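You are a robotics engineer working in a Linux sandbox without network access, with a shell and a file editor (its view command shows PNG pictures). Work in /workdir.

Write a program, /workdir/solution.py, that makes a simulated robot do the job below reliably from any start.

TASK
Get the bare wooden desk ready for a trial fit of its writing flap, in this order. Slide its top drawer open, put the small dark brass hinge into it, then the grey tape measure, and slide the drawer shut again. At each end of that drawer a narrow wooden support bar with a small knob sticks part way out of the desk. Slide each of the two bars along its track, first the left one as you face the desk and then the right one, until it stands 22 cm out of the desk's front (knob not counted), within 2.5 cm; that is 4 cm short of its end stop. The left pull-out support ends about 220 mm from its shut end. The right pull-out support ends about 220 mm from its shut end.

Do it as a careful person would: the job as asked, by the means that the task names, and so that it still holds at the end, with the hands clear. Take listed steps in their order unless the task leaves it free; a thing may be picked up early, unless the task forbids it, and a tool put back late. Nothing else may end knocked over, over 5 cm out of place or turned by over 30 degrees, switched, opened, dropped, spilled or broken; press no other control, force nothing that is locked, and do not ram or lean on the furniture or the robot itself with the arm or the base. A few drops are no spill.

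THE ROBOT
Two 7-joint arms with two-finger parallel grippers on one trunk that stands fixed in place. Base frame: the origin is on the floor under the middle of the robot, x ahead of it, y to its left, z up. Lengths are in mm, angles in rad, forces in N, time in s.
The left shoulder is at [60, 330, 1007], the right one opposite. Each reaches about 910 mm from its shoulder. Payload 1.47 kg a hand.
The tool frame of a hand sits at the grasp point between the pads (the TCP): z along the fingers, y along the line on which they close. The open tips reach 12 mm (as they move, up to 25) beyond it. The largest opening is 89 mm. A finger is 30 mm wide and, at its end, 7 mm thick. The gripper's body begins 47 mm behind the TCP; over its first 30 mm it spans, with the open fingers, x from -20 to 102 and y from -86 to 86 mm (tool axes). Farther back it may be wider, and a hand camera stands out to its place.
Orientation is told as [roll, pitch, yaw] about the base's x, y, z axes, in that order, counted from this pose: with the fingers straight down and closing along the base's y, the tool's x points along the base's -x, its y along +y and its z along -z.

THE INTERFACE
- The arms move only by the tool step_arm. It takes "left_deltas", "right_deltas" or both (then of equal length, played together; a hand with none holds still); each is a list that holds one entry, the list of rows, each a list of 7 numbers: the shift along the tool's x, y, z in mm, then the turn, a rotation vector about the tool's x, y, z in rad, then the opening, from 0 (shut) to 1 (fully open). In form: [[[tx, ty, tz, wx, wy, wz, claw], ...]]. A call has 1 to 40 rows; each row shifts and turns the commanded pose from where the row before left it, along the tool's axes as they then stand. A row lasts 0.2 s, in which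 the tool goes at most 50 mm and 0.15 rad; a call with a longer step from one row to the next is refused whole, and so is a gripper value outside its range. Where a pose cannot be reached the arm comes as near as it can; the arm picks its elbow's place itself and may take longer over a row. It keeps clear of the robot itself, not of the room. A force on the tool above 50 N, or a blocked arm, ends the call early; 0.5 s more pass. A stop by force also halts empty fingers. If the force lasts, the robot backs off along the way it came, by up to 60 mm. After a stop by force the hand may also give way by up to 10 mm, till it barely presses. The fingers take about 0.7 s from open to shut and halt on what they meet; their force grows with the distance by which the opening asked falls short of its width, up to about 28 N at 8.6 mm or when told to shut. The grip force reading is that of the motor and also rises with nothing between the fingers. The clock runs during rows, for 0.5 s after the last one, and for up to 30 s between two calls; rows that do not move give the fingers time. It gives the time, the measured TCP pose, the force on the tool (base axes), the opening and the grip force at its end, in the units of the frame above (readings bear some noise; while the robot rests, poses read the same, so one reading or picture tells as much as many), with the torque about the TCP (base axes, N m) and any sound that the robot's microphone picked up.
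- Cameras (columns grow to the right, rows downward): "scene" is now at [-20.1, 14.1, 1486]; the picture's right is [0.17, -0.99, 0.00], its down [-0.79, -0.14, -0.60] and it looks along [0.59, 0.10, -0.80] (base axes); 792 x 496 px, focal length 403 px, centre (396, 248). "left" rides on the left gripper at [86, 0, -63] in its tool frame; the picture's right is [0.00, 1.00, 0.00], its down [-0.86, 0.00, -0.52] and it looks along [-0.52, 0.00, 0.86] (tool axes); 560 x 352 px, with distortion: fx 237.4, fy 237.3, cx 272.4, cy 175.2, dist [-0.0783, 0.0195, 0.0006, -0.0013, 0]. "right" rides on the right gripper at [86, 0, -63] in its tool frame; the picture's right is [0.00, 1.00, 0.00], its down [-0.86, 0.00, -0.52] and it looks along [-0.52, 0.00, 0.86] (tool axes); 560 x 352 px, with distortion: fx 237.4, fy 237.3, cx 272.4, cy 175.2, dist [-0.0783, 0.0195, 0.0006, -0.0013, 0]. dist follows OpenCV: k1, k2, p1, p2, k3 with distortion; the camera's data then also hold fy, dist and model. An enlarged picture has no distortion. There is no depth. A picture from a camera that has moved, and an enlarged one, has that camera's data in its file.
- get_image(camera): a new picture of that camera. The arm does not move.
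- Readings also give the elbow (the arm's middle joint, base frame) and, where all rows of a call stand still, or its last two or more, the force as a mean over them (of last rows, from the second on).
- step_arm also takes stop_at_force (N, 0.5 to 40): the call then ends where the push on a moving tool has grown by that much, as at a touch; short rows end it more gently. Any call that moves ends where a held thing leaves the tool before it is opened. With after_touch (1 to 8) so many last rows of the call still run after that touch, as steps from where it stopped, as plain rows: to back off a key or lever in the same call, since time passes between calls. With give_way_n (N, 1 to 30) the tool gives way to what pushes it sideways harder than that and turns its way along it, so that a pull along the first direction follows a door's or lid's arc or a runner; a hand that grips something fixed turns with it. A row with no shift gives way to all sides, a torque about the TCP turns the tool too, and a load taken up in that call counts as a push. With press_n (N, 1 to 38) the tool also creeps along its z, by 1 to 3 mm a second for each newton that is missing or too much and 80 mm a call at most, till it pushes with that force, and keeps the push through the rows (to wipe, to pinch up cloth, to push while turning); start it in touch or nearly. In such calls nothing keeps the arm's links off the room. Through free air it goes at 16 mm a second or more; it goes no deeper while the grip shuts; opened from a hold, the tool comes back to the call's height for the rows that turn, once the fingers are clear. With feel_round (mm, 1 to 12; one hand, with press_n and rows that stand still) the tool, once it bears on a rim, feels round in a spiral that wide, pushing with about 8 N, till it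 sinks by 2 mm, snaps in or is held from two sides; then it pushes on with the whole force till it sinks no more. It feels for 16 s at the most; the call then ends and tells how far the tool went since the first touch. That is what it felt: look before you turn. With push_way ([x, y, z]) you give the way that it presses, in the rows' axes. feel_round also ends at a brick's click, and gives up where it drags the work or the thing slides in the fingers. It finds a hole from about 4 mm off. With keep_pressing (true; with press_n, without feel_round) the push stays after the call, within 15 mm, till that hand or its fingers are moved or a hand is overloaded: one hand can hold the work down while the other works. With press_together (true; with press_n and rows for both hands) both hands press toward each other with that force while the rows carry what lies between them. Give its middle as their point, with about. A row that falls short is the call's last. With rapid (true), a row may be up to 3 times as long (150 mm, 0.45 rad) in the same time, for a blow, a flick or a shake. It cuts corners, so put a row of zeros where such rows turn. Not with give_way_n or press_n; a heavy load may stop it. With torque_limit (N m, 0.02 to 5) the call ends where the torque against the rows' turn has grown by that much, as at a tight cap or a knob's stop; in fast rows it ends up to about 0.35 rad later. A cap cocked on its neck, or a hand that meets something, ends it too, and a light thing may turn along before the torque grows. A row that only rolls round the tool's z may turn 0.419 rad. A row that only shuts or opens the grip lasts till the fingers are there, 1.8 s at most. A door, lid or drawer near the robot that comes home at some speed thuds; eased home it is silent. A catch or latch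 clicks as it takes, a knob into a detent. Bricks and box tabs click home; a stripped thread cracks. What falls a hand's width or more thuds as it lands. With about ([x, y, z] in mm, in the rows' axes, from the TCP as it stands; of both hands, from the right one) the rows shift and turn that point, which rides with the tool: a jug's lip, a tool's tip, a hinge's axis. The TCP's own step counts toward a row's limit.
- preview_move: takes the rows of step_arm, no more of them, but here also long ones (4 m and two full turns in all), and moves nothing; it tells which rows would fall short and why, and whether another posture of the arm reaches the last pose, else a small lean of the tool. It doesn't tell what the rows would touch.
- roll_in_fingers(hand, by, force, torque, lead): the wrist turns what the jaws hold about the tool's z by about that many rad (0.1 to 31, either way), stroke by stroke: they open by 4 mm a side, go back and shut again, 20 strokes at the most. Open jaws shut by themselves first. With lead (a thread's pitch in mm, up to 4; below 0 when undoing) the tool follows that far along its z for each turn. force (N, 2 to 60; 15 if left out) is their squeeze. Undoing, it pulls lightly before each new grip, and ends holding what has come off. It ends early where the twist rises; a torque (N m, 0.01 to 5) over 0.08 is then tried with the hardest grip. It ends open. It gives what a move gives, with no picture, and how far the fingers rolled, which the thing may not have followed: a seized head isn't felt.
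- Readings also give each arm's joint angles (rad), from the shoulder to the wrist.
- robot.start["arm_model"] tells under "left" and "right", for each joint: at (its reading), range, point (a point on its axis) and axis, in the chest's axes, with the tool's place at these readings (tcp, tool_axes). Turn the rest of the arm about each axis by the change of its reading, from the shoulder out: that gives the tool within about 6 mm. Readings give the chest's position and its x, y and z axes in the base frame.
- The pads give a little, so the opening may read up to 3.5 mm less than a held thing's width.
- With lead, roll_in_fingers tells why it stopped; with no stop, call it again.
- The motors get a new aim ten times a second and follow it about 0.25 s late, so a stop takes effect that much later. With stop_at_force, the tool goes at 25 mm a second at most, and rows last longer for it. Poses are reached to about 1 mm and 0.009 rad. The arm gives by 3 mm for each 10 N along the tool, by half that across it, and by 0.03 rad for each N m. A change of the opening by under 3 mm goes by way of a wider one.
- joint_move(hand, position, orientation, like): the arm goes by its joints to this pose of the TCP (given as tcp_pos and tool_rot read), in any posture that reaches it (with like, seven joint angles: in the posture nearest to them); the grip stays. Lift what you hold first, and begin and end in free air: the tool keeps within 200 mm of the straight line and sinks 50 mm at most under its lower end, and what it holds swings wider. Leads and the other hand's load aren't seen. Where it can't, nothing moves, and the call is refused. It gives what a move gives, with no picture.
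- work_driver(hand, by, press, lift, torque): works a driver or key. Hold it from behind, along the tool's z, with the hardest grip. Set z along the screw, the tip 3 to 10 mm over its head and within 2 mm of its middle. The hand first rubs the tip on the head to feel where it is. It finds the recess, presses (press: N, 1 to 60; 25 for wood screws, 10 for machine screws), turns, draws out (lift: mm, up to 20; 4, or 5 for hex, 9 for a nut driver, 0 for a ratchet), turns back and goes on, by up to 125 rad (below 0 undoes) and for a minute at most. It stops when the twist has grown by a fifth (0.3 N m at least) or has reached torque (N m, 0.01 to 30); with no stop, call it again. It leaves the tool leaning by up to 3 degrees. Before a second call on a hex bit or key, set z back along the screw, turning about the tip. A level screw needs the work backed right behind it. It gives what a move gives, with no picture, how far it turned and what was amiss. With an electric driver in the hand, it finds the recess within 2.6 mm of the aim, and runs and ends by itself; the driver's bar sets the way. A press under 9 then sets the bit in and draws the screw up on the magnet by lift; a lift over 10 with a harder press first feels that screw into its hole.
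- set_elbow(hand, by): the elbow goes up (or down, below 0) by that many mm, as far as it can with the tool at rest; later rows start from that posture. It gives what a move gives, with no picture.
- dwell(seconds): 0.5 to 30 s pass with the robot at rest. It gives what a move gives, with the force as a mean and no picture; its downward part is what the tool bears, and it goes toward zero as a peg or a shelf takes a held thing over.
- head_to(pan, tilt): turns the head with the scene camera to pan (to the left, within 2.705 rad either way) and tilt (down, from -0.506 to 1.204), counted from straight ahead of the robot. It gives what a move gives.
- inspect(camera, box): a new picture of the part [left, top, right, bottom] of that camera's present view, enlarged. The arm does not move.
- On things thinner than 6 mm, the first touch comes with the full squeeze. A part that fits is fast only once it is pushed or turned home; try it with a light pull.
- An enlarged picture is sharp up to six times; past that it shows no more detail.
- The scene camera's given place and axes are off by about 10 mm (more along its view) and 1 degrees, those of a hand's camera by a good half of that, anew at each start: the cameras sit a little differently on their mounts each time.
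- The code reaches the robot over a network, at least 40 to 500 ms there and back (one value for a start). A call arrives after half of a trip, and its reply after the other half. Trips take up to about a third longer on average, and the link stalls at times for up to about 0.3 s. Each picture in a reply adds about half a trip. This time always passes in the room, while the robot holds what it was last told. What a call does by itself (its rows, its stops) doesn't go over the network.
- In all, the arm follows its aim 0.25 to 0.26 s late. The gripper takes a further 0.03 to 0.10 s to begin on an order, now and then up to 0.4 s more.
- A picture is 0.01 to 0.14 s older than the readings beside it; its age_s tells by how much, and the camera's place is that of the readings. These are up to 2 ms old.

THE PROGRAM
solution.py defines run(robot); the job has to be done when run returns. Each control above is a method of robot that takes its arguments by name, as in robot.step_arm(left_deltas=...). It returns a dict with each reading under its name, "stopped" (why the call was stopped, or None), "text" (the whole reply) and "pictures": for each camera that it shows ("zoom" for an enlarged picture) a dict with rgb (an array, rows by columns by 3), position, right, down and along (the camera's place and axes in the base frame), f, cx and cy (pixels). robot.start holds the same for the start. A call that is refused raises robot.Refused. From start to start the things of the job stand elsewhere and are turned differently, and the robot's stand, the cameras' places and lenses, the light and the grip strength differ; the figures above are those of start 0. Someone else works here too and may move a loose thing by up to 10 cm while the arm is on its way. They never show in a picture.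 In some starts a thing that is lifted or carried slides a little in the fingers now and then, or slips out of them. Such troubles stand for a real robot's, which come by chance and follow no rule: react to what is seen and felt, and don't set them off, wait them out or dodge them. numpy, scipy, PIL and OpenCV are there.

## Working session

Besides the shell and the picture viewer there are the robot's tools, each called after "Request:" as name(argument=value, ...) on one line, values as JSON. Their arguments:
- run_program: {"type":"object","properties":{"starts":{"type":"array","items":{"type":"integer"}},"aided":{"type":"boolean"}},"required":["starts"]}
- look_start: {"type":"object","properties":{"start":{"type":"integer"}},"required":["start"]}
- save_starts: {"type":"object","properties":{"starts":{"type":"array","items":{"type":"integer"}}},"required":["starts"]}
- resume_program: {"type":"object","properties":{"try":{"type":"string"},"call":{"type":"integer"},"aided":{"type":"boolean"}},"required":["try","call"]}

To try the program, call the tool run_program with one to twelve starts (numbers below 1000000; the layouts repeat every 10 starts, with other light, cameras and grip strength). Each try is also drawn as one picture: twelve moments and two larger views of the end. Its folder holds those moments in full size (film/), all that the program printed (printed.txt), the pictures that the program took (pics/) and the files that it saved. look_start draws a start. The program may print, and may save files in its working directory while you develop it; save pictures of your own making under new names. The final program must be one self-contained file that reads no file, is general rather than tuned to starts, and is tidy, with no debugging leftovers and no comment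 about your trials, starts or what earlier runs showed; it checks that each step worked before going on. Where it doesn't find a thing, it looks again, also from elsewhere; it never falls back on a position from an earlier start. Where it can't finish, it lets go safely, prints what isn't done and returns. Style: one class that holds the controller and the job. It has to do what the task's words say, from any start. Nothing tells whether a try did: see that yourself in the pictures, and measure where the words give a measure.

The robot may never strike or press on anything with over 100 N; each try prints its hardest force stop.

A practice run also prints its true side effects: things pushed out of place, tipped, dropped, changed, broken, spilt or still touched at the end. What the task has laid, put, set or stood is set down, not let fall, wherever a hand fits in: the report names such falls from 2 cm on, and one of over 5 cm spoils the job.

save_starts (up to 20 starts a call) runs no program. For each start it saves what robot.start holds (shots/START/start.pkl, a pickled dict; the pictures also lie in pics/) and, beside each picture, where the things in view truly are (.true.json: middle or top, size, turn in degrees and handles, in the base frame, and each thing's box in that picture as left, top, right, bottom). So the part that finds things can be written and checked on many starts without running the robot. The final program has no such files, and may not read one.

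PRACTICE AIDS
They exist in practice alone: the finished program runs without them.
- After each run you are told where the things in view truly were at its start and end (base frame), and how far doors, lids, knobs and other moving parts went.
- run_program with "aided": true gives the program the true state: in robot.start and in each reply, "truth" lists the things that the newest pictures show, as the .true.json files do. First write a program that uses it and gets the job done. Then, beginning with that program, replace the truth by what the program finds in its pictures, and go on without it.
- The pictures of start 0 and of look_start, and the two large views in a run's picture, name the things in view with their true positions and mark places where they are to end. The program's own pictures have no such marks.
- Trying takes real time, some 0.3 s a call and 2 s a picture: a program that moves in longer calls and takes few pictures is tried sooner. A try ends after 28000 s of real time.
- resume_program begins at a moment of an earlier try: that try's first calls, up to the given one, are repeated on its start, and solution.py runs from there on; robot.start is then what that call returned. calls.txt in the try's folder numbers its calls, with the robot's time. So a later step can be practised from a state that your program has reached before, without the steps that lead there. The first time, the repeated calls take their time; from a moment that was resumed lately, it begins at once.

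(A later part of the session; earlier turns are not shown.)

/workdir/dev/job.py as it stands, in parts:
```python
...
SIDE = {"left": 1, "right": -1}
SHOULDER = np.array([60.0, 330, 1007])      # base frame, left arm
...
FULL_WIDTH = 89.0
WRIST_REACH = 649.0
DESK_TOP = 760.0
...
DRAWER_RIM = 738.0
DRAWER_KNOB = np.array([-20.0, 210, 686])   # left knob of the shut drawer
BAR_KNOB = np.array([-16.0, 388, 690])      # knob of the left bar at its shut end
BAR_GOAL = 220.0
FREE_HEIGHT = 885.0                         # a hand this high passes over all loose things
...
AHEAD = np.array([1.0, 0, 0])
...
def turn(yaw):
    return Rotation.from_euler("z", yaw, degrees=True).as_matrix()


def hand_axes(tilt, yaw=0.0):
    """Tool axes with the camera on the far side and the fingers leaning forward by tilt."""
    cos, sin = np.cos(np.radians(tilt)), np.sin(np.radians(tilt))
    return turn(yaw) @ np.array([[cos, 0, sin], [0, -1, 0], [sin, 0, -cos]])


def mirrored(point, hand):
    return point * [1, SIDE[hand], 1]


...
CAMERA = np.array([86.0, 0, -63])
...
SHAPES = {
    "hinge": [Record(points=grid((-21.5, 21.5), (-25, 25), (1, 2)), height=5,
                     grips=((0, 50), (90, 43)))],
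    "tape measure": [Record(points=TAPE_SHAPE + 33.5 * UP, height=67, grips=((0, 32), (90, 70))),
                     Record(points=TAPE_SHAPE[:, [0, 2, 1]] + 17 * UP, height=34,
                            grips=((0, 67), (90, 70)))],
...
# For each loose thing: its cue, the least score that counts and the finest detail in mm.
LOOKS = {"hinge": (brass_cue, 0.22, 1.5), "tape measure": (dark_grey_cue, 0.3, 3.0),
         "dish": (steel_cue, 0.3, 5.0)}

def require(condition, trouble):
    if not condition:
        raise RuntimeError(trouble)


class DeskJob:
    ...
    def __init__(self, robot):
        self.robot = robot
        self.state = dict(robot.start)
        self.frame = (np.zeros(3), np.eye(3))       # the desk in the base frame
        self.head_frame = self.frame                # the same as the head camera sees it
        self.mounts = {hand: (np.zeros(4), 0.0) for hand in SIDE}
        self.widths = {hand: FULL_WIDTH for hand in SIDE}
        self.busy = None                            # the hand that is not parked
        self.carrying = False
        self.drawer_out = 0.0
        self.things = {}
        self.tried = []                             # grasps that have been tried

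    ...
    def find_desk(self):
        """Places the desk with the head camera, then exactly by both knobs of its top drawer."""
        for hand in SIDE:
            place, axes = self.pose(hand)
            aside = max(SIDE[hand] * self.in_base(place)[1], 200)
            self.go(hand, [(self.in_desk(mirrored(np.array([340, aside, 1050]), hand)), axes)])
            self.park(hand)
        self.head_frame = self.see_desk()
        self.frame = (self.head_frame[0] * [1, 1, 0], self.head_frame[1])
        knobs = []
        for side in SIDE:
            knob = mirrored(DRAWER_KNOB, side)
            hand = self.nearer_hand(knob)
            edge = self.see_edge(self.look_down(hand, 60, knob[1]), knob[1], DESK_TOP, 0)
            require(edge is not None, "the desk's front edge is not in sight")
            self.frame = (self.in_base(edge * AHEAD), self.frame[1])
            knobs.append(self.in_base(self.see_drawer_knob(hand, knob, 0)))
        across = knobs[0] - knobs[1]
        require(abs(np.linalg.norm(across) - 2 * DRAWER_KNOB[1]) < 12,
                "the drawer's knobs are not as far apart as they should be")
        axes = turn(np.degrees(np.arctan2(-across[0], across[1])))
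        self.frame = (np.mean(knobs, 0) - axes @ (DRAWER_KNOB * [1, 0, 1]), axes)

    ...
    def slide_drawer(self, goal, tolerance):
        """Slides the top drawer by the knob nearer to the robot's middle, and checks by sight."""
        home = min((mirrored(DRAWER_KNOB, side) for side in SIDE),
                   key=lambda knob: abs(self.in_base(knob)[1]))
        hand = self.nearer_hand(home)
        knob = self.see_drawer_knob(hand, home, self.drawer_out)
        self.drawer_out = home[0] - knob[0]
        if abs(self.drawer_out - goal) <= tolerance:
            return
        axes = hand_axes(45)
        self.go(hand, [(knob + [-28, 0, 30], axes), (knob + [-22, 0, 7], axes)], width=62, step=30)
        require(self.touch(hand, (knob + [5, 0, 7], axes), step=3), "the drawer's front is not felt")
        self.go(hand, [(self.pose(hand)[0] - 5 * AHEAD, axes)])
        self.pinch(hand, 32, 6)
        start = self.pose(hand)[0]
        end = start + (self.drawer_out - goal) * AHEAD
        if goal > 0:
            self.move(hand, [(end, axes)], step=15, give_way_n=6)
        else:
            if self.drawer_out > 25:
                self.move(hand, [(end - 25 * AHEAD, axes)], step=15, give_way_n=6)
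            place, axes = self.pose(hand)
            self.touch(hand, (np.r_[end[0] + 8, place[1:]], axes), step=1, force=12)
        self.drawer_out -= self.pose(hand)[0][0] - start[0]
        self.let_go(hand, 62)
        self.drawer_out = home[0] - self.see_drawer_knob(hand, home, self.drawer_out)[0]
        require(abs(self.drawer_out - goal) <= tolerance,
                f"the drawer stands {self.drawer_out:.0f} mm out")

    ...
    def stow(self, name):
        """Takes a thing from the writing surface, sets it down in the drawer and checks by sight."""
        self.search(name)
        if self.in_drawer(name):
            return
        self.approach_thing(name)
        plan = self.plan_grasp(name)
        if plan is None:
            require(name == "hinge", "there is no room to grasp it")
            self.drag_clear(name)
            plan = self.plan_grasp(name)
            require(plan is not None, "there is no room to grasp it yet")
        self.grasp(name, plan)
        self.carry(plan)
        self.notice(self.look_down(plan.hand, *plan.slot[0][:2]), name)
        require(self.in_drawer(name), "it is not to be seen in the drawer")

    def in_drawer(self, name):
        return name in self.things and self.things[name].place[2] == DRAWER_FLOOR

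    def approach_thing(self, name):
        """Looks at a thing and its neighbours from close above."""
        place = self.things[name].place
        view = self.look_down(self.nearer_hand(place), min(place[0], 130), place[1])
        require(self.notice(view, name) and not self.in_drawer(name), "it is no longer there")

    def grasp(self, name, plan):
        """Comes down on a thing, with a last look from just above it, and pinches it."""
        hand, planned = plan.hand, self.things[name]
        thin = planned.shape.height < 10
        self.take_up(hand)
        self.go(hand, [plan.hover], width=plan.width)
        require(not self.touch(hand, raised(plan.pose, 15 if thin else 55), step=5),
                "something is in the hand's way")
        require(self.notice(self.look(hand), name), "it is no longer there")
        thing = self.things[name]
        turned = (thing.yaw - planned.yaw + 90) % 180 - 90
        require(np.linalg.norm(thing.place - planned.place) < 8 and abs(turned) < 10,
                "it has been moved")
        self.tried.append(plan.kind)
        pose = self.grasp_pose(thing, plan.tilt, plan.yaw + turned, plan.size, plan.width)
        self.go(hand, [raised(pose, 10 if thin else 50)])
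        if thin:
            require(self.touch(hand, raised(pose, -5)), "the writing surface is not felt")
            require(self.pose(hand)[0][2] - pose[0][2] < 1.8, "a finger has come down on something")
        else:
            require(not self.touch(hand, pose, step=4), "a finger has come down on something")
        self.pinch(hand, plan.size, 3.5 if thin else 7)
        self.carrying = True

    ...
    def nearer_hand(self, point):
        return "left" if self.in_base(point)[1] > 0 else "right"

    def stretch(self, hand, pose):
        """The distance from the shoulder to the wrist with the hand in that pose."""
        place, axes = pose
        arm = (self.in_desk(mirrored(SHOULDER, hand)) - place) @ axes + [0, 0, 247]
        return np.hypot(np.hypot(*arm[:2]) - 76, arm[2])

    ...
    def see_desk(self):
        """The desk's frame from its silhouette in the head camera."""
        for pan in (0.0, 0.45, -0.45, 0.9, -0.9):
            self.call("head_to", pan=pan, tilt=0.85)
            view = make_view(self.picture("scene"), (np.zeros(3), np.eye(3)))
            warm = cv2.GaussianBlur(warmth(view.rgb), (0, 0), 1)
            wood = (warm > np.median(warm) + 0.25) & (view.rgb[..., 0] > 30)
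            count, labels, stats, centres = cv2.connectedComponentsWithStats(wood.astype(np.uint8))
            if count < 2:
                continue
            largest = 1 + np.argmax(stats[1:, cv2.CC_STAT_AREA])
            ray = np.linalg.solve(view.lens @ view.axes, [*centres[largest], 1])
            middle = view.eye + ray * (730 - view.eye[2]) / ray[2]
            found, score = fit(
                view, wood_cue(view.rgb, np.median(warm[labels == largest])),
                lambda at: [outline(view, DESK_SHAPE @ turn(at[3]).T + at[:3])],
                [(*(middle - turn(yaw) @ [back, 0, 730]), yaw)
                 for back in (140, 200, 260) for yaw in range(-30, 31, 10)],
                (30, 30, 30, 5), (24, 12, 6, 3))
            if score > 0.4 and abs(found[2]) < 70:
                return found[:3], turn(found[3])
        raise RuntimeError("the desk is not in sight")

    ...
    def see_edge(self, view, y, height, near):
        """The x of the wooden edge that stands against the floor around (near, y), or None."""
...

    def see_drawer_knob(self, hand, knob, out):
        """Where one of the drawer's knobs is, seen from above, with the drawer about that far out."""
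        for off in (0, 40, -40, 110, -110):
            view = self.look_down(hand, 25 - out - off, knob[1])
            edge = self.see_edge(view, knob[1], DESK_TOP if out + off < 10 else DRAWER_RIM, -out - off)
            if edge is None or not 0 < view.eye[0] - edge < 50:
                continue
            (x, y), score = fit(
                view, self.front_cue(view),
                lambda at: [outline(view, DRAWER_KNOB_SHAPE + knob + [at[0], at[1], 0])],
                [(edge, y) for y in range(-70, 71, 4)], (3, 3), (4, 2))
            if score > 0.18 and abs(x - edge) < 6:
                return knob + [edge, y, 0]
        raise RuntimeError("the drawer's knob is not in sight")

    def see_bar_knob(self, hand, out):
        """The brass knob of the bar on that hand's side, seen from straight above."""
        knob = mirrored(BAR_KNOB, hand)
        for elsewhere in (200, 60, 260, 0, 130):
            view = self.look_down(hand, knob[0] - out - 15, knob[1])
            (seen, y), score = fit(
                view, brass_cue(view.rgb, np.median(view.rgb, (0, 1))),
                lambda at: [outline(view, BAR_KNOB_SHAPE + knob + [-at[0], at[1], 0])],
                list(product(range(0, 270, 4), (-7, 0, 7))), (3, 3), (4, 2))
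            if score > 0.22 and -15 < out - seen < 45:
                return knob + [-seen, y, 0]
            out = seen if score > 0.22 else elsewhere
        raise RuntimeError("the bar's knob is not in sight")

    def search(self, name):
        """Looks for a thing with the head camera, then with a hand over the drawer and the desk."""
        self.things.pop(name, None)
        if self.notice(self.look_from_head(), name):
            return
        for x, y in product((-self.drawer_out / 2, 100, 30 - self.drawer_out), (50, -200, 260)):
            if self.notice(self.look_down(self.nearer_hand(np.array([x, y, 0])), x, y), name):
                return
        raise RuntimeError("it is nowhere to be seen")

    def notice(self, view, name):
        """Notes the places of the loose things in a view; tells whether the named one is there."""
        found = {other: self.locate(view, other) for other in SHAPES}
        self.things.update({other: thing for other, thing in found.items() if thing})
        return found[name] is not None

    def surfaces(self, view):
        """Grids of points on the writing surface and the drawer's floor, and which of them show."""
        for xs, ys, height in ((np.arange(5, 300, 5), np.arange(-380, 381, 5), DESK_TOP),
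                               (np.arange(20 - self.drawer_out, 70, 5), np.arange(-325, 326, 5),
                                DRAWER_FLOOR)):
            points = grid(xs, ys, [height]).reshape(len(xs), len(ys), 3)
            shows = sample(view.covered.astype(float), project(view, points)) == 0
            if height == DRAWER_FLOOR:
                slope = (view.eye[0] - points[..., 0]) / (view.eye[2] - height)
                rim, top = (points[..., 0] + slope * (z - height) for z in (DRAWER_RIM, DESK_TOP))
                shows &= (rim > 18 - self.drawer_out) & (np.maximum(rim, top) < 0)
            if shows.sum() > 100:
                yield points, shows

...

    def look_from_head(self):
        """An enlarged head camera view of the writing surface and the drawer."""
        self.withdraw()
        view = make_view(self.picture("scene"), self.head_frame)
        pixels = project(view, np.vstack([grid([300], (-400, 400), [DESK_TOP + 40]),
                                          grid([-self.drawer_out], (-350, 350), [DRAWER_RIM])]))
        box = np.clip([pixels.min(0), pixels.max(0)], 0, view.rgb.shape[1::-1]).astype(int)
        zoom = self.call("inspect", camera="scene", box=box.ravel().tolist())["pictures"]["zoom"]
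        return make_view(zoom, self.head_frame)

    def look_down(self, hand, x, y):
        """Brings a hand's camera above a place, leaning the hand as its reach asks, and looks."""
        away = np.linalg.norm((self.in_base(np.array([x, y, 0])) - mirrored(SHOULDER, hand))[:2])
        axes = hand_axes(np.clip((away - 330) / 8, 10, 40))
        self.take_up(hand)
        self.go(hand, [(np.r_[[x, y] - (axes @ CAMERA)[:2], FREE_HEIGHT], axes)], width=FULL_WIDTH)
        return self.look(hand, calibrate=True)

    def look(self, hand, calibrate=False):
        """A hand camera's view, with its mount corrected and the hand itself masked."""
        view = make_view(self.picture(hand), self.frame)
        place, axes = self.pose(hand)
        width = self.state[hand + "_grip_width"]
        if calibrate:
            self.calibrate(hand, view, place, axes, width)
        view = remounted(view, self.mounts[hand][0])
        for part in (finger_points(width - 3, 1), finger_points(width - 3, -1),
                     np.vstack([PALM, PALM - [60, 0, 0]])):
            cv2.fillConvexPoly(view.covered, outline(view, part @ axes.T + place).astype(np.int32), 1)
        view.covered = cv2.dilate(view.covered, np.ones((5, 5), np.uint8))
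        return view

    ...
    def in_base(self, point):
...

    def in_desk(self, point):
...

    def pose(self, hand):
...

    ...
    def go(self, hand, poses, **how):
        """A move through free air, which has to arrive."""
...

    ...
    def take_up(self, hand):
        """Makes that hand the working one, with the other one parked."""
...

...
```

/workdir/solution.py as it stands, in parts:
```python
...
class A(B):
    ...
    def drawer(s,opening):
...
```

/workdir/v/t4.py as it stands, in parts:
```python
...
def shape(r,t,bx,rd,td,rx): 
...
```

```bash
cd /workdir && python - <<'EOF'
s=open('dev/job.py').read()
def cut(a,b,new):
    global s
    i=s.index(a); j=s.index(b,i); s=s[:i]+new+s[j:]
def rep(a,b):
    global s
    assert s.count(a)==1,(s.count(a),a); s=s.replace(a,b)
rep('''        self.head_frame = self.frame                # the same as the head camera sees it
''','')
rep('''        self.head_frame = self.see_desk()
        self.frame = (self.head_frame[0] * [1, 1, 0], self.head_frame[1])
''','''        self.frame = self.see_desk()
''')
rep("return found[:3], turn(found[3])","return found[:3] * [1, 1, 0], turn(found[3])")
cut('    def look_from_head','    def look_down','')
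cut('    def approach_thing','    def grasp(self','''    def survey(self, name):
        """Looks from straight above at what lies on the writing surface, the named thing last."""
        for other in sorted(self.things, key=lambda other: other == name):
            x, y, z = self.things[other].place
            if z == DESK_TOP and other != "dish":
                self.notice(self.look_down(x, y), other)
        require(name in self.things and not self.in_drawer(name), "it is no longer there")

''')
s=s.replace("self.approach_thing(name)","self.survey(name)")
cut('    def search(self','    def surfaces','''    def search(self, name):
        """Looks for a thing from several places over the writing surface and the drawer."""
        self.things = {other: self.things[other] for other in self.things if self.in_drawer(other)}
        for y, x in product((0, 230, -230), (110, -self.drawer_out / 2, 30 - self.drawer_out)):
            if self.notice(self.look_down(x, y), name):
                return
        raise RuntimeError("it is nowhere to be seen")

    def notice(self, view, name):
        """Tells whether a view shows the named thing; keeps the clearest sighting of the others."""
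        self.things.pop(name, None)
        for other in SHAPES:
            thing = self.locate(view, other)
            if thing and (other not in self.things or thing.score > self.things[other].score):
                self.things[other] = thing
        return name in self.things

''')
cut('    def look_down','    def look(self','''    def look_down(self, x, y, hand=None):
        """Brings a hand's camera above a place, leaning the hand as its reach asks, and looks."""
        spot = np.array([min(x, 130), y, FREE_HEIGHT])
        hand = hand or self.nearer_hand(spot)
        away = np.linalg.norm((self.in_base(spot) - mirrored(SHOULDER, hand))[:2])
        axes = hand_axes(np.clip((away - 330) / 8, 10, 40))
        place = spot - axes @ CAMERA * [1, 1, 0]
        place -= max(0, self.stretch(hand, (place, axes)) - WRIST_REACH + 15) * 1.2 * AHEAD
        self.take_up(hand)
        self.go(hand, [(place, axes)], width=FULL_WIDTH)
        return self.look(hand, calibrate=True)

''')
rep('''            hand = self.nearer_hand(knob)
            edge = self.see_edge(self.look_down(hand, 60, knob[1]), knob[1], DESK_TOP, 0)''','''            edge = self.see_edge(self.look_down(60, knob[1]), knob[1], DESK_TOP, 0)''')
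rep("self.see_drawer_knob(hand, knob, 0)","self.see_drawer_knob(knob, 0)")
s=s.replace("self.see_drawer_knob(hand, home, self.drawer_out)","self.see_drawer_knob(home, self.drawer_out)")
rep("def see_drawer_knob(self, hand, knob, out):","def see_drawer_knob(self, knob, out):")
rep("self.look_down(hand, 25 - out - off, knob[1])","self.look_down(25 - out - off, knob[1])")
rep("self.look_down(hand, knob[0] - out - 15, knob[1])","self.look_down(knob[0] - out - 15, knob[1], hand)")
rep("self.look_down(plan.hand, *plan.slot[0][:2])","self.look_down(*plan.slot[0][:2], plan.hand)")
rep('''        hand = self.nearer_hand(home)
        knob = self.see_drawer_knob(home, self.drawer_out)
''','''        knob = self.see_drawer_knob(home, self.drawer_out)
        hand = self.busy
''')
rep('''LOOKS = {"hinge": (brass_cue, 0.22, 1.5), "tape measure": (dark_grey_cue, 0.3, 3.0),
         "dish": (steel_cue, 0.3, 5.0)}''','''LOOKS = {"hinge": (brass_cue, 0.2, 1.5), "tape measure": (dark_grey_cue, 0.32, 3.0),
         "dish": (steel_cue, 0.22, 5.0)}''')
open('dev/job.py','w').write(s)
EOF
cat > dev/wrap.py <<'EOF'


# ---- development wrapper
import sys, pickle, traceback, builtins
np.set_printoptions(precision=1, suppress=True, linewidth=200)
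LOG = open("log.txt", "w", buffering=1)
def log(*a):
    builtins.print(*a, file=LOG)
def print(*a):
    builtins.print(*a); log("PRINT", *a)
_fit = fit
def fit(view, field, lines, starts, spread, gaps):
    r = _fit(view, field, lines, starts, spread, gaps)
    who = sys._getframe(1).f_code.co_name
    if who != "fit_thing" and who != "<genexpr>":
        log("    fit", who, r[0], "%.2f" % r[1])
    return r

class Dev(DeskJob):
    n = 0
    count = 0
    truth = {}
    def call(self, control, **a):
        self.count += 1
        try:
            r = super().call(control, **a)
        except self.robot.Refused as e:
            log("REFUSED", control, e); raise
        t = r.get("truth")
        if t:
            self.truth = {**self.truth, **({x["name"]: x for x in t} if isinstance(t, list) else t)}
        who = [f.name for f in traceback.extract_stack()[:-1] if f.name not in ("run", "attempt", "<genexpr>", "move", "go", "<module>")][-3:]
        if control == "get_image":
            p = dict(r["pictures"][a["camera"]]); p["truth"] = self.truth
            p["st"] = {k: v for k, v in self.state.items() if k not in ("pictures", "truth", "arm_model")}
            p["frame"] = self.frame; p["mounts"] = dict(self.mounts); p["drawer_out"] = self.drawer_out; p["who"] = who
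            pickle.dump(p, open("p%02d.pkl" % self.n, "wb")); log("  pic", self.n, a["camera"], who); self.n += 1
        else:
            h = a.get("hand") or next((h for h in SIDE if h + "_deltas" in a), None)
            if h:
                p, R = self.pose(h)
                snd = [l for l in r["text"].split("\n") if "heard" in l]
                log("%3d t%.0f %s %s" % (self.count, self.state["time"], "/".join(who), h[0]), p,
                    "tilt %.0f yaw %.0f" % (np.degrees(np.arccos(min(1, -R[2, 2]))), np.degrees(np.arctan2(R[0, 1], -R[1, 1]))),
                    "w%.1f" % self.state[h + "_grip_width"], "F", np.array(self.state[h + "_ft_force"]), r.get("stopped") or "", snd or "")
        return r
    def reachable(self, hand, poses):
        self.count += 1
        r = super().reachable(hand, poses); log("    reachable", hand, r); return r
    def true(self, name):
        t = self.truth.get({"hinge": "brass hinge", "dish": "steel parts dish"}.get(name, name))
        if not t: return ""
        y = t["yaw"]; c = np.array(t["centre"], float)
        if name == "hinge": c -= 10 * np.array([np.cos(np.radians(y)), np.sin(np.radians(y)), 0])
        return "true %s %.0f tilt %s" % (self.in_desk(c), y, t.get("tilt"))
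    def locate(self, view, name):
        old = LOOKS[name]; LOOKS[name] = (old[0], 0.1, old[2])
        try: r = super().locate(view, name)
        finally: LOOKS[name] = old
        if r: log("    see", name, r.place, "yaw %.0f h%d s%.2f" % (r.yaw, r.shape.height, r.score), "" if r.score > old[1] else "(weak)", self.true(name))
        return r if r and r.score > old[1] else None
    def plan_grasp(self, name):
        r = super().plan_grasp(name)
        log("    plan", r and {k: (round(float(v), 1) if isinstance(v, float) else v) for k, v in vars(r).items() if k in ("cost", "hand", "tilt", "yaw", "size", "lift")})
        return r
    def attempt(self, label, step):
        log("==", label)
        r = super().attempt(label, step)
        log("   frame", self.frame[0], "yaw %.2f" % np.degrees(np.arctan2(self.frame[1][1, 0], self.frame[1][0, 0])), "out %.1f" % self.drawer_out,
            {k: v.get("now") for k, v in self.truth.items() if "now" in v})
        return r

def run(robot):
    Dev(robot).run()
EOF
cat dev/job.py dev/wrap.py > solution.py; python -c "import solution"; rm -f log.txt; grep -n "truth" dev/lib.py
```

```text
9:        s.truth={}
13:        for t in (o.get('truth') or []) if not isinstance(o.get('truth'),dict) else o['truth'].get('things',[]):
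14:            s.truth[t['name']]=t
42:        d=dict(pic); d['truth']=dict(s.truth); d['st']={k:v for k,v in s.st.items() if k not in('pictures','arm_model','truth')}
```

Request:
run_program(starts=[20], aided=true)

```text
start 20: the program ran to its end; ended at 235 s after 116 calls; force stops 0; side effects: none; picture: runs/013_start20/film.png
truly, at the start (base frame, mm): top desk drawer middle [811.0, 212.0, 670.0], slid to 0.0 (shut 0.0, open 300.0); brass hinge middle [721.0, 302.0, 762.0], turned 180.0 degrees; tape measure middle [730.0, 212.0, 793.0], turned 180.0 degrees; left pull-out support middle [749.0, 600.0, 686.0], slid to 100.0 (shut 0.0, open 260.0); right pull-out support middle [749.0, -176.0, 686.0], slid to 100.0 (shut 0.0, open 260.0); dusty shelf board middle [745.0, 12.0, 764.0], turned -89.0 degrees; steel parts dish middle [745.0, 462.0, 781.0], turned 180.0 degrees
truly, at the end (base frame, mm): top desk drawer middle [811.0, 212.0, 670.0], slid to 0.0 (shut 0.0, open 300.0); left pull-out support middle [631.0, 600.0, 686.0], slid to 218.5 (shut 0.0, open 260.0); right pull-out support middle [631.0, -176.0, 686.0], slid to 218.1 (shut 0.0, open 260.0)
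truly, parts that move: top desk drawer slides from 0 (shut) to 300 (open) mm: 0 at the start, 0 to 235.9 on the way, 0 at the end; left pull-out support slides from 0 (shut) to 260 (open) mm: 100 at the start, 100 to 218.5 on the way, 218.5 at the end; right pull-out support slides from 0 (shut) to 260 (open) mm: 100 at the start, 100 to 218.1 on the way, 218.1 at the end; second desk drawer slides from 0 (shut) to 300 (open) mm: 0 at the start, 0 to 0 on the way, 0 at the end; third desk drawer slides from 0 (shut) to 300 (open) mm: 0 at the start, 0 to 0 on the way, 0 at the end
The left bar stands 222 mm out.
The right bar stands 220 mm out.
The job is done.
```

```bash
cd /workdir && cat runs/013_start20/log.txt | cut -c1-190
```

```text
== find the desk
  1 t1 _run_module_as_main/_run_code/find_desk l [ 339.4  355.4 1049.3] tilt 0 yaw 180 w88.9 F [-0.4  0.1 -1. ]  
  2 t4 _run_code/find_desk/park l [ 209.2  569.9 1049.8] tilt 0 yaw 0 w88.9 F [-0.4  0.3  0. ]  
  3 t6 _run_module_as_main/_run_code/find_desk r [ 339.4 -199.9 1049.3] tilt 0 yaw 180 w88.7 F [ 0.   0.3 -0.4]  
  4 t9 _run_code/find_desk/park r [ 209.7 -570.2 1050.2] tilt 0 yaw -0 w88.7 F [ 0.4 -0.7  0.3]  
  pic 0 scene ['find_desk', 'see_desk', 'picture']
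    fit see_desk [605.4 211.9 -27.7   0. ] 0.62
  7 t13 find_desk/look_down/take_up l [-275.7  117.1 1051.3] tilt 0 yaw -0 w88.9 F [-0.5  0.   0. ]  
  8 t16 _run_code/find_desk/look_down l [ 25.7 210.5 885.2] tilt 35 yaw 0 w88.9 F [0.  0.  0.2]  
  pic 1 left ['look_down', 'look', 'picture']
    fit calibrate [ 2.6 -1.   7.1 -0. ] 0.62
    fit see_edge [36.2 -0. ] 0.49
 10 t17 find_desk/see_drawer_knob/look_down l [ -7.5 210.  884.4] tilt 36 yaw 0 w88.9 F [ 0.2 -0.5  0.6]  
  pic 2 left ['look_down', 'look', 'picture']
    fit calibrate [ 2.1 -1.   7.8  0.2] 0.62
    fit see_edge [0.3 0.2] 0.49
    fit see_drawer_knob [-1.8  2.3] 0.41
 12 t21 _run_code/find_desk/look_down l [  34.7 -207.2  886. ] tilt 40 yaw -0 w88.9 F [-0.3  0.7 -1. ]  
  pic 3 left ['look_down', 'look', 'picture']
    fit calibrate [ 2.  -1.1  8.4  0.3] 0.70
    fit see_edge [0.4 0.3] 0.41
 14 t22 find_desk/see_drawer_knob/look_down l [  -0.2 -206.9  885.1] tilt 40 yaw -0 w88.9 F [0.4 0.4 1.1]  
  pic 4 left ['look_down', 'look', 'picture']
    fit calibrate [ 0.1 -1.8  7.6  0.1] 0.69
    fit see_edge [-0.1  0.2] 0.46
    fit see_drawer_knob [-2.9  2.3] 0.41
 16 t26 _run_module_as_main/_run_code/withdraw l [-313.   110.1 1050.5] tilt 0 yaw -0 w88.9 F [ 0.2 -0.4  0.2]  
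 17 t31 _run_code/withdraw/park l [-431.8  355.5 1050.3] tilt 0 yaw -0 w88.9 F [ 0.2  0.5 -0.1]  
   frame [641.9 214.2   0. ] yaw 0.01 out 0.0 {'top desk drawer': 0.0, 'left pull-out support': 100.0, 'right pull-out support': 100.0, 'second desk drawer': 0.0}
== open the top drawer
 18 t34 see_drawer_knob/look_down/take_up l [-311.2  115.2 1051.6] tilt 0 yaw 0 w88.9 F [ 0.8 -0.3  0.1]  
 19 t37 slide_drawer/see_drawer_knob/look_down l [  -0.3 -206.1  881.1] tilt 40 yaw -0 w88.9 F [0.7 0.6 0.4]  
  pic 5 left ['look_down', 'look', 'picture']
    fit calibrate [ 2.6 -0.5  8.3  0.1] 0.70
    fit see_edge [-0.9 -0. ] 0.46
    fit see_drawer_knob [-2.8 -0.2] 0.43
 21 t39 _run_code/open_drawer/slide_drawer l [ -41.7 -210.2  695.1] tilt 45 yaw 0 w61.9 F [ 0.3 -0.1  0.5]  
 22 t41 open_drawer/slide_drawer/touch l [ -29.3 -210.6  693.1] tilt 45 yaw -0 w61.9 F [-0.1  0.9  0.1] stopped in row 6 (left hand): the force on the tool changed by as much as was asked; t
 23 t43 _run_code/open_drawer/slide_drawer l [ -34.  -211.4  693.5] tilt 45 yaw 0 w61.9 F [-1.3 -0.5  0.7]  
 24 t46 slide_drawer/pinch/set_width l [ -34.2 -212.5  693.3] tilt 45 yaw -0 w32.5 F [ 1.4 -2.7 -0.3]  
 25 t50 _run_code/open_drawer/slide_drawer l [-270.3 -212.3  693.7] tilt 45 yaw 0 w32.5 F [ 3.7 -5.8 -0.6]  
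 26 t52 slide_drawer/let_go/set_width l [-270.3 -212.3  693.7] tilt 45 yaw 0 w61.6 F [-0.3  0.2 -0.6]  
 27 t55 open_drawer/slide_drawer/let_go l [-285.5 -212.   886. ] tilt 10 yaw -0 w61.6 F [ 0.5  0.3 -0.3]  
 28 t56 slide_drawer/see_drawer_knob/look_down l [-269.8 -210.6  884.6] tilt 20 yaw 0 w88.8 F [ 0.4 -0.1  0. ]  
  pic 6 left ['look_down', 'look', 'picture']
    fit calibrate [ 2.  -0.9  8.3  0.2] 0.61
    fit see_edge [-239.    -0.2] 0.45
    fit see_drawer_knob [-242.6   -1.3] 0.36
 30 t59 _run_module_as_main/_run_code/withdraw l [-312.   115.2 1049.4] tilt 1 yaw -0 w88.8 F [ 0.2 -0.3 -0.3]  
 31 t61 _run_code/withdraw/park l [-432.7  355.9 1050.1] tilt 0 yaw 0 w88.8 F [ 0.3 -0.6  0.2]  
   frame [641.9 214.2   0. ] yaw 0.01 out 239.0 {'top desk drawer': 235.9, 'left pull-out support': 100.0, 'right pull-out support': 100.0, 'second desk drawer': 0.0, 'third desk drawer': 0.
== put the hinge into the drawer
 32 t63 search/look_down/take_up l [-313.4  113.9 1048.8] tilt 0 yaw -0 w88.8 F [-1.2  0.1 -0.1]  
 33 t66 stow/search/look_down l [ 84.1   1.3 887. ] tilt 40 yaw 0 w88.8 F [ 0.  -0.2  0.3]  
  pic 7 left ['look_down', 'look', 'picture']
    fit calibrate [ 2.2 -0.3  7.9  0.2] 0.75
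    see hinge [ 89.2  89.2 760. ] yaw 1 h5 s0.30  true [ 89.1  87.7 762. ] 180 tilt 0
    see tape measure [ 90.   -0.8 760. ] yaw -0 h67 s0.70  true [ 88.1  -2.3 793. ] 180 tilt 1
    see dish [103.1 247.5 760. ] yaw -30 h84 s0.18 (weak) true [103.1 247.7 781. ] 180 tilt 0
 35 t68 stow/survey/look_down l [ 65.6  -0.5 884.4] tilt 40 yaw 0 w88.8 F [ 0.1  0.5 -0.9]  
  pic 8 left ['look_down', 'look', 'picture']
    fit calibrate [ 1.7 -0.5  7.8  0.1] 0.78
    see hinge [ 89.4  88.8 760. ] yaw 1 h5 s0.35  true [ 89.1  87.7 762. ] 180 tilt 0
    see tape measure [ 89.6  -1.1 760. ] yaw -0 h67 s0.72  true [ 88.1  -2.3 793. ] 180 tilt 1
    see dish [ 90.1 -53.2 760. ] yaw 8 h84 s0.13 (weak) true [103.1 247.7 781. ] 180 tilt 0
 37 t71 stow/survey/look_down l [ 64.5  87.7 884.9] tilt 40 yaw -0 w88.8 F [-0.2  0.4 -0.4]  
  pic 9 left ['look_down', 'look', 'picture']
    fit calibrate [ 2.6 -0.3  8.   0. ] 0.67
    see hinge [ 89.6  88.9 760. ] yaw -1 h5 s0.44  true [ 89.1  87.7 762. ] 180 tilt 0
    see tape measure [ 88.9   0.8 760. ] yaw 180 h67 s0.40  true [ 88.1  -2.3 793. ] 180 tilt 1
    see dish [106.4 248.6 760. ] yaw 21 h84 s0.37  true [103.1 247.7 781. ] 180 tilt 0
    reachable left True
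    plan {'cost': 20.8, 'hand': 'left', 'tilt': 12, 'yaw': -1.0, 'size': 50, 'lift': 20}
 40 t75 _run_code/stow/grasp l [ 90.3  89.3 884. ] tilt 12 yaw -1 w60.6 F [-0.2  0.2  0.6]  
 41 t79 stow/grasp/touch l [ 91.2  89.4 797.2] tilt 12 yaw -1 w60.6 F [ 0.2 -0.1  0.5]  
  pic 10 left ['grasp', 'look', 'picture']
    see hinge [ 88.8  88.4 760. ] yaw -0 h5 s0.49  true [ 89.1  87.7 762. ] 180 tilt 0
    see tape measure [ 91.2 -16.4 760. ] yaw 178 h34 s0.13 (weak) true [ 88.1  -2.3 793. ] 180 tilt 1
 43 t81 _run_code/stow/grasp l [ 89.9  88.1 793.5] tilt 12 yaw 0 w60.6 F [-0.9  0.5 -0.2]  
 44 t83 stow/grasp/touch l [ 89.8  89.2 783.5] tilt 12 yaw 0 w60.6 F [-1.6  0.1  0.3] stopped in row 7 (left hand): the force on the tool changed by as much as was asked; the commanded pose 
 45 t85 grasp/pinch/set_width l [ 90.1  89.1 785.4] tilt 12 yaw 0 w50.1 F [-1.1  0.8  3.1]  
 46 t86 _run_code/stow/carry l [ 90.   88.8 803.2] tilt 12 yaw 0 w50.1 F [ 0.  -0.5  0. ]  
 47 t90 _run_code/stow/carry l [-111.1   89.6  689.4] tilt 12 yaw -0 w50.1 F [ 0.  -0.3  0.4]  
 48 t93 stow/carry/touch l [-109.8   90.1  668.2] tilt 12 yaw -0 w50.1 F [-0.5 -0.7  1.5] stopped in row 14 (left hand): the force on the tool changed by as much as was asked; the commanded 
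 49 t94 carry/let_go/set_width l [-110.2   90.2  668.2] tilt 12 yaw 0 w61.4 F [0.5 0.  1.2]  
 50 t97 stow/carry/let_go l [-109.2   88.7  885. ] tilt 12 yaw 0 w61.4 F [-0.4  0.5  0.4]  
 51 t98 _run_code/stow/look_down l [-170.6   91.5  885.9] tilt 18 yaw -0 w88.9 F [ 0.  -0.5  0.8]  
  pic 11 left ['look_down', 'look', 'picture']
    fit calibrate [ 8.7 -8.5 -7.4  0.4] 0.40
    see hinge [-110.7   92.4  642. ] yaw -1 h5 s0.58  true [-111.9   89.6  645. ] 179 tilt 0
 53 t100 _run_module_as_main/_run_code/withdraw l [-312.7  113.9 1050.8] tilt 0 yaw -0 w88.9 F [-1.1  1.   0. ]  
 54 t102 _run_code/withdraw/park l [-432.5  356.  1049.6] tilt 0 yaw -0 w88.9 F [-0.7 -0.4 -1. ]  
   frame [641.9 214.2   0. ] yaw 0.01 out 239.0 {'top desk drawer': 235.9, 'left pull-out support': 100.0, 'right pull-out support': 100.0, 'second desk drawer': 0.0, 'third desk drawer': 0.
== put the tape measure into the drawer
 55 t105 search/look_down/take_up l [-312.5  115.3 1048.2] tilt 0 yaw -0 w88.9 F [ 1.   0.9 -0.1]  
 56 t108 stow/search/look_down l [ 83.6   1.7 884.7] tilt 40 yaw 0 w88.9 F [-0.4  0.5 -0.1]  
  pic 12 left ['look_down', 'look', 'picture']
    fit calibrate [ 3.5 -0.4  8.4  0. ] 0.81
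    see tape measure [ 90.2  -1.7 760. ] yaw -0 h67 s0.71  true [ 88.1  -2.3 793. ] 180 tilt 1
    see dish [104.  246.4 760. ] yaw 14 h84 s0.18 (weak) true [103.1 247.7 781. ] 180 tilt 0
 58 t110 stow/survey/look_down l [ 65.6   0.2 884.4] tilt 40 yaw -0 w88.9 F [-0.2 -0.2  0.3]  
  pic 13 left ['look_down', 'look', 'picture']
    fit calibrate [2.2 0.2 9.  0.2] 0.80
    see tape measure [ 90.1  -2.6 760. ] yaw 180 h67 s0.71  true [ 88.1  -2.3 793. ] 180 tilt 1
    see dish [104.2 245.6 760. ] yaw -11 h84 s0.18 (weak) true [103.1 247.7 781. ] 180 tilt 0
    reachable left True
    plan {'cost': 0.1, 'hand': 'left', 'tilt': 12, 'yaw': -0.5, 'size': 32, 'lift': 20}
 61 t113 _run_code/stow/grasp l [ 90.1  -3.8 886. ] tilt 12 yaw -0 w62.0 F [0.3 0.7 0.6]  
 62 t115 stow/grasp/touch l [ 88.3  -2.5 859.6] tilt 12 yaw -0 w62.0 F [-1.  -0.5  0.2]  
  pic 14 left ['grasp', 'look', 'picture']
    see hinge [-102.6   88.   642. ] yaw 87 h5 s0.17 (weak) true [-111.9   89.6  645. ] 179 tilt 0
    see tape measure [ 89.4  -2.6 760. ] yaw -0 h67 s0.69  true [ 88.1  -2.3 793. ] 180 tilt 1
 64 t117 _run_code/stow/grasp l [ 88.6  -2.6 853.9] tilt 12 yaw -0 w62.0 F [ 0.9 -0.2  0.1]  
 65 t120 stow/grasp/touch l [ 88.8  -3.5 804.5] tilt 12 yaw -0 w62.0 F [ 0.6 -0.5  0.7]  
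 66 t124 grasp/pinch/set_width l [ 88.7  -4.1 805.2] tilt 12 yaw -0 w32.0 F [ 1.8 -0.5  0.2]  
 67 t125 _run_code/stow/carry l [ 88.3  -3.7 824.9] tilt 12 yaw -0 w32.0 F [-0.5  0.3 -2.2]  
 68 t129 _run_code/stow/carry l [-109.4   -4.8  711.1] tilt 12 yaw 0 w32.0 F [ 0.1  0.5 -2.9]  
 69 t132 stow/carry/touch l [-109.2   -4.5  688. ] tilt 12 yaw 0 w32.0 F [-0.5  0.3 -2.6] stopped in row 15 (left hand): the force on the tool changed by as much as was asked; the commanded 
 70 t134 carry/let_go/set_width l [-109.5   -4.9  688. ] tilt 12 yaw -0 w61.8 F [-0.4  0.4  0.5]  
 71 t136 stow/carry/let_go l [-109.4   -4.2  884.8] tilt 12 yaw 0 w61.8 F [0.1 0.  0.5]  
 72 t137 _run_code/stow/look_down l [-169.8   -4.7  884.1] tilt 20 yaw -0 w88.4 F [ 0.4  0.8 -0.8]  
  pic 15 left ['look_down', 'look', 'picture']
    fit calibrate [ 2.2 -0.6  8.4  0.2] 0.61
    see hinge [-109.7   90.8  642. ] yaw -1 h5 s0.56  true [-111.9   89.6  645. ] 179 tilt 0
    see tape measure [-107.8   -3.7  642. ] yaw -1 h67 s0.74  true [-108.9   -5.2  676. ] 180 tilt 1
    see dish [-101.7  -56.4  642. ] yaw 2 h84 s0.14 (weak) true [103.1 247.7 781. ] 180 tilt 0
 74 t140 _run_module_as_main/_run_code/withdraw l [-309.5  112.9 1050.8] tilt 0 yaw 0 w88.4 F [ 0.2 -0.1 -0.3]  
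 75 t142 _run_code/withdraw/park l [-431.1  355.7 1049.9] tilt 0 yaw -0 w88.4 F [ 0.6 -0.8  0.4]  
   frame [641.9 214.2   0. ] yaw 0.01 out 239.0 {'top desk drawer': 235.9, 'left pull-out support': 100.0, 'right pull-out support': 100.0, 'second desk drawer': 0.0, 'third desk drawer': 0.
== shut the top drawer
 76 t145 see_drawer_knob/look_down/take_up l [-310.6  117.1 1050.5] tilt 0 yaw -0 w88.4 F [-0.6  0.3  0.1]  
 77 t148 slide_drawer/see_drawer_knob/look_down l [-275.3 -208.8  885. ] tilt 20 yaw 0 w88.4 F [0.  0.2 0.5]  
  pic 16 left ['look_down', 'look', 'picture']
    fit calibrate [ 2.5 -0.9  8.1  0.2] 0.58
    fit see_edge [-239.   -0.] 0.46
    fit see_drawer_knob [-244.8   -2.5] 0.31
 79 t151 _run_module_as_main/_run_code/slide_drawer l [-279.  -215.1  691.5] tilt 45 yaw 0 w61.8 F [ 1.  -0.9  0.2]  
 80 t153 _run_code/slide_drawer/touch l [-265.  -213.1  692.8] tilt 45 yaw 0 w61.8 F [ 0.   0.1 -0.3] stopped in row 7 (left hand): the force on the tool changed by as much as was asked; the
 81 t154 _run_module_as_main/_run_code/slide_drawer l [-270.4 -212.9  693.3] tilt 45 yaw -0 w61.8 F [ 0.1  0.  -0.4]  
 82 t158 slide_drawer/pinch/set_width l [-269.9 -212.4  694.3] tilt 45 yaw -0 w32.5 F [1.1 1.5 0.5]  
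 83 t162 _run_module_as_main/_run_code/slide_drawer l [ -57.6 -212.4  694. ] tilt 45 yaw -0 w32.5 F [-3.3  2.8  3.4]  
 84 t169 _run_code/slide_drawer/touch l [ -33.6 -212.5  694. ] tilt 44 yaw 0 w32.5 F [-1.6  3.6  2.3] stopped in row 30 (left hand): the force on the tool changed by as much as was asked; th
 85 t170 slide_drawer/let_go/set_width l [ -33.5 -212.5  694. ] tilt 44 yaw 0 w61.6 F [-0.4  0.8  0.3]  
 86 t174 _run_code/slide_drawer/let_go l [ -45.9 -210.6  883.3] tilt 11 yaw -0 w61.6 F [-0.6  0.3 -0.2]  
 87 t176 slide_drawer/see_drawer_knob/look_down l [  -4.  -211.2  885.4] tilt 40 yaw -0 w88.9 F [-0.1  0.1 -1.4]  
  pic 17 left ['look_down', 'look', 'picture']
    fit calibrate [2.5 0.1 7.9 0.1] 0.70
    fit see_edge [-0.4 -0.2] 0.48
    fit see_drawer_knob [-2.7 -1.1] 0.44
 89 t180 _run_module_as_main/_run_code/withdraw l [-309.1  112.9 1050.5] tilt 0 yaw -0 w88.9 F [ 0.6  0.2 -0.9]  
 90 t185 _run_code/withdraw/park l [-432.   356.6 1050.4] tilt 0 yaw -0 w88.9 F [ 0.4 -0.1 -0.5]  
   frame [641.9 214.2   0. ] yaw 0.01 out 0.4 {'top desk drawer': 0.0, 'left pull-out support': 100.0, 'right pull-out support': 100.0, 'second desk drawer': 0.0, 'third desk drawer': 0.0}
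== slide the left bar out
 91 t187 see_bar_knob/look_down/take_up l [-311.3  115.3 1047.7] tilt 0 yaw -0 w88.9 F [-0.4 -0.9  0. ]  
 92 t189 slide_bar/see_bar_knob/look_down l [-218.2  389.9  888.8] tilt 21 yaw -0 w88.9 F [0.2 0.3 0.2]  
  pic 18 left ['look_down', 'look', 'picture']
    fit calibrate [ 2.6 -0.5  7.8 -0.5] 0.56
    fit see_bar_knob [100.9  -1.7] 0.52
 94 t192 _run_module_as_main/_run_code/slide_bar l [-138.5  383.6  728.4] tilt 15 yaw 0 w48.6 F [-0.1  0.   0. ]  
 95 t194 _run_code/slide_bar/touch l [-128.5  387.5  700.8] tilt 15 yaw 0 w48.6 F [-0.2  0.4  0. ]  
 96 t197 slide_bar/pinch/set_width l [-128.7  385.5  700.6] tilt 15 yaw 0 w17.5 F [ 1.3 -3.5  0.2]  
 97 t200 _run_module_as_main/_run_code/slide_bar l [-247.2  385.5  700.5] tilt 15 yaw -0 w17.5 F [ 0.5 -1.5  0.8]  
 98 t201 slide_bar/let_go/set_width l [-248.   387.4  700.4] tilt 15 yaw -0 w48.6 F [-0.7 -0.3  0.6]  
 99 t204 _run_code/slide_bar/let_go l [-260.9  388.2  885.4] tilt 10 yaw 0 w48.6 F [-0.2 -0.1 -0.6]  
100 t205 slide_bar/see_bar_knob/look_down l [-320.2  387.5  885.3] tilt 12 yaw -0 w88.9 F [-0.4 -0.2 -0.1]  
  pic 19 left ['look_down', 'look', 'picture']
    fit calibrate [ 2.8 -1.   8.3  0.1] 0.52
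    fit see_bar_knob [221.9  -2. ] 0.53
PRINT The left bar stands 222 mm out.
102 t207 _run_module_as_main/_run_code/withdraw l [-311.1  115.3 1050.4] tilt 0 yaw 0 w88.9 F [-0.5 -0.9  0.9]  
103 t210 _run_code/withdraw/park l [-431.2  355.  1050. ] tilt 0 yaw 0 w88.9 F [ 0.7 -0.1  0. ]  
   frame [641.9 214.2   0. ] yaw 0.01 out 0.4 {'top desk drawer': 0.0, 'left pull-out support': 218.5, 'right pull-out support': 100.0, 'second desk drawer': 0.0, 'third desk drawer': 0.0}
== slide the right bar out
104 t212 see_bar_knob/look_down/take_up r [-312.6 -542.3 1051.9] tilt 0 yaw 0 w88.7 F [-0.6 -0.3 -0.6]  
105 t214 slide_bar/see_bar_knob/look_down r [-225.7 -391.1  882.6] tilt 15 yaw -0 w88.7 F [ 0.   0.1 -0.3]  
  pic 20 right ['look_down', 'look', 'picture']
    fit calibrate [ 0.3 -0.7 -0.2 -0.2] 0.54
    fit see_bar_knob [100.8  -2.7] 0.45
107 t217 _run_module_as_main/_run_code/slide_bar r [-139.6 -391.8  730.1] tilt 15 yaw 0 w48.8 F [0.7 0.5 1. ]  
108 t219 _run_code/slide_bar/touch r [-128.7 -390.   700.7] tilt 15 yaw 0 w48.8 F [-0.3 -0.4 -0.4]  
109 t222 slide_bar/pinch/set_width r [-128.8 -390.1  700.8] tilt 15 yaw 0 w17.6 F [-1.  -0.3 -0.8]  
110 t225 _run_module_as_main/_run_code/slide_bar r [-247.1 -390.2  700.8] tilt 15 yaw -0 w17.6 F [ 3.3 -0.1 -0.7]  
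111 t226 slide_bar/let_go/set_width r [-248.1 -390.4  701.2] tilt 15 yaw -0 w48.7 F [0.1 0.1 1.1]  
112 t229 _run_code/slide_bar/let_go r [-260.9 -389.6  884.5] tilt 10 yaw 0 w48.7 F [-0.2  1.  -0.8]  
113 t230 slide_bar/see_bar_knob/look_down r [-322.7 -388.1  884.6] tilt 10 yaw 0 w88.9 F [-0.8  0.   0.2]  
  pic 21 right ['look_down', 'look', 'picture']
    fit calibrate [ 0.5 -1.3 -0.2 -0.7] 0.38
    fit see_bar_knob [220.5  -2.8] 0.43
PRINT The right bar stands 220 mm out.
115 t232 _run_module_as_main/_run_code/withdraw r [-313.7 -544.7 1050.2] tilt 0 yaw 0 w88.9 F [ 0.5  0.1 -0.3]  
116 t235 _run_code/withdraw/park r [-431.4 -783.  1050.3] tilt 0 yaw 0 w88.9 F [0.6 0.1 0.6]  
   frame [641.9 214.2   0. ] yaw 0.01 out 0.4 {'top desk drawer': 0.0, 'left pull-out support': 218.5, 'right pull-out support': 218.1, 'second desk drawer': 0.0, 'third desk drawer': 0.0}
PRINT The job is done.
```

View /workdir/runs/013_start20/film.png

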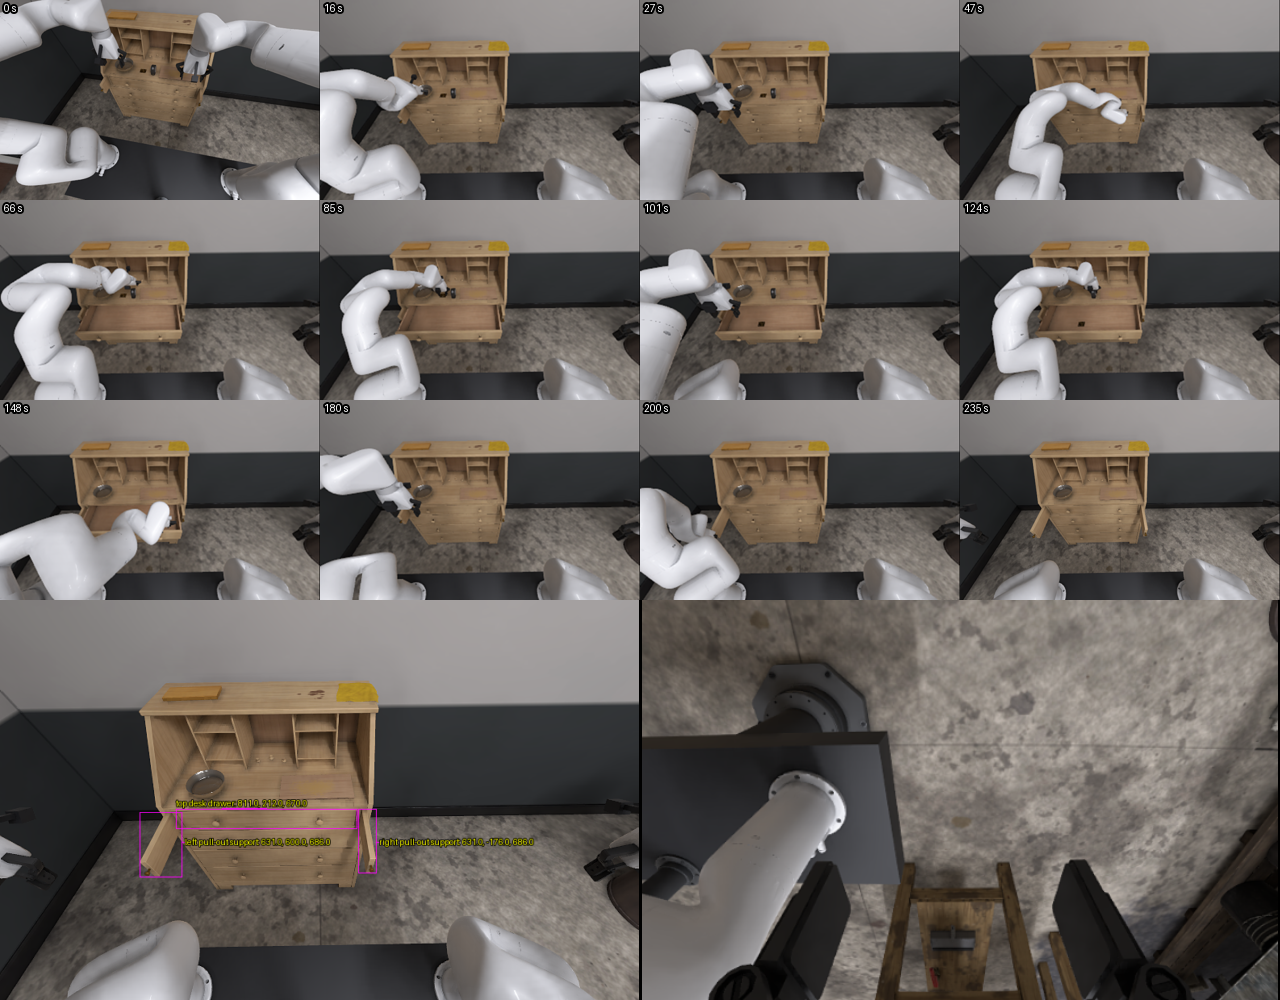

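```bash
cd /workdir && sed -i 's/DRAWER_KNOB = np.array(\[-20.0/DRAWER_KNOB = np.array([-22.0/; s/BAR_KNOB = np.array(\[-16.0/BAR_KNOB = np.array([-17.0/' dev/job.py && sed -i 's/not in ("run", "attempt",/not in ("_run_module_as_main", "_run_code", "run", "attempt",/; s/r.get("stopped") or "", snd/(r.get("stopped") or "").replace("the force on the tool changed by as much as was asked","touch")[:70], snd/' dev/wrap.py && cat dev/job.py dev/wrap.py > solution.py
```

```text
(no output)
```

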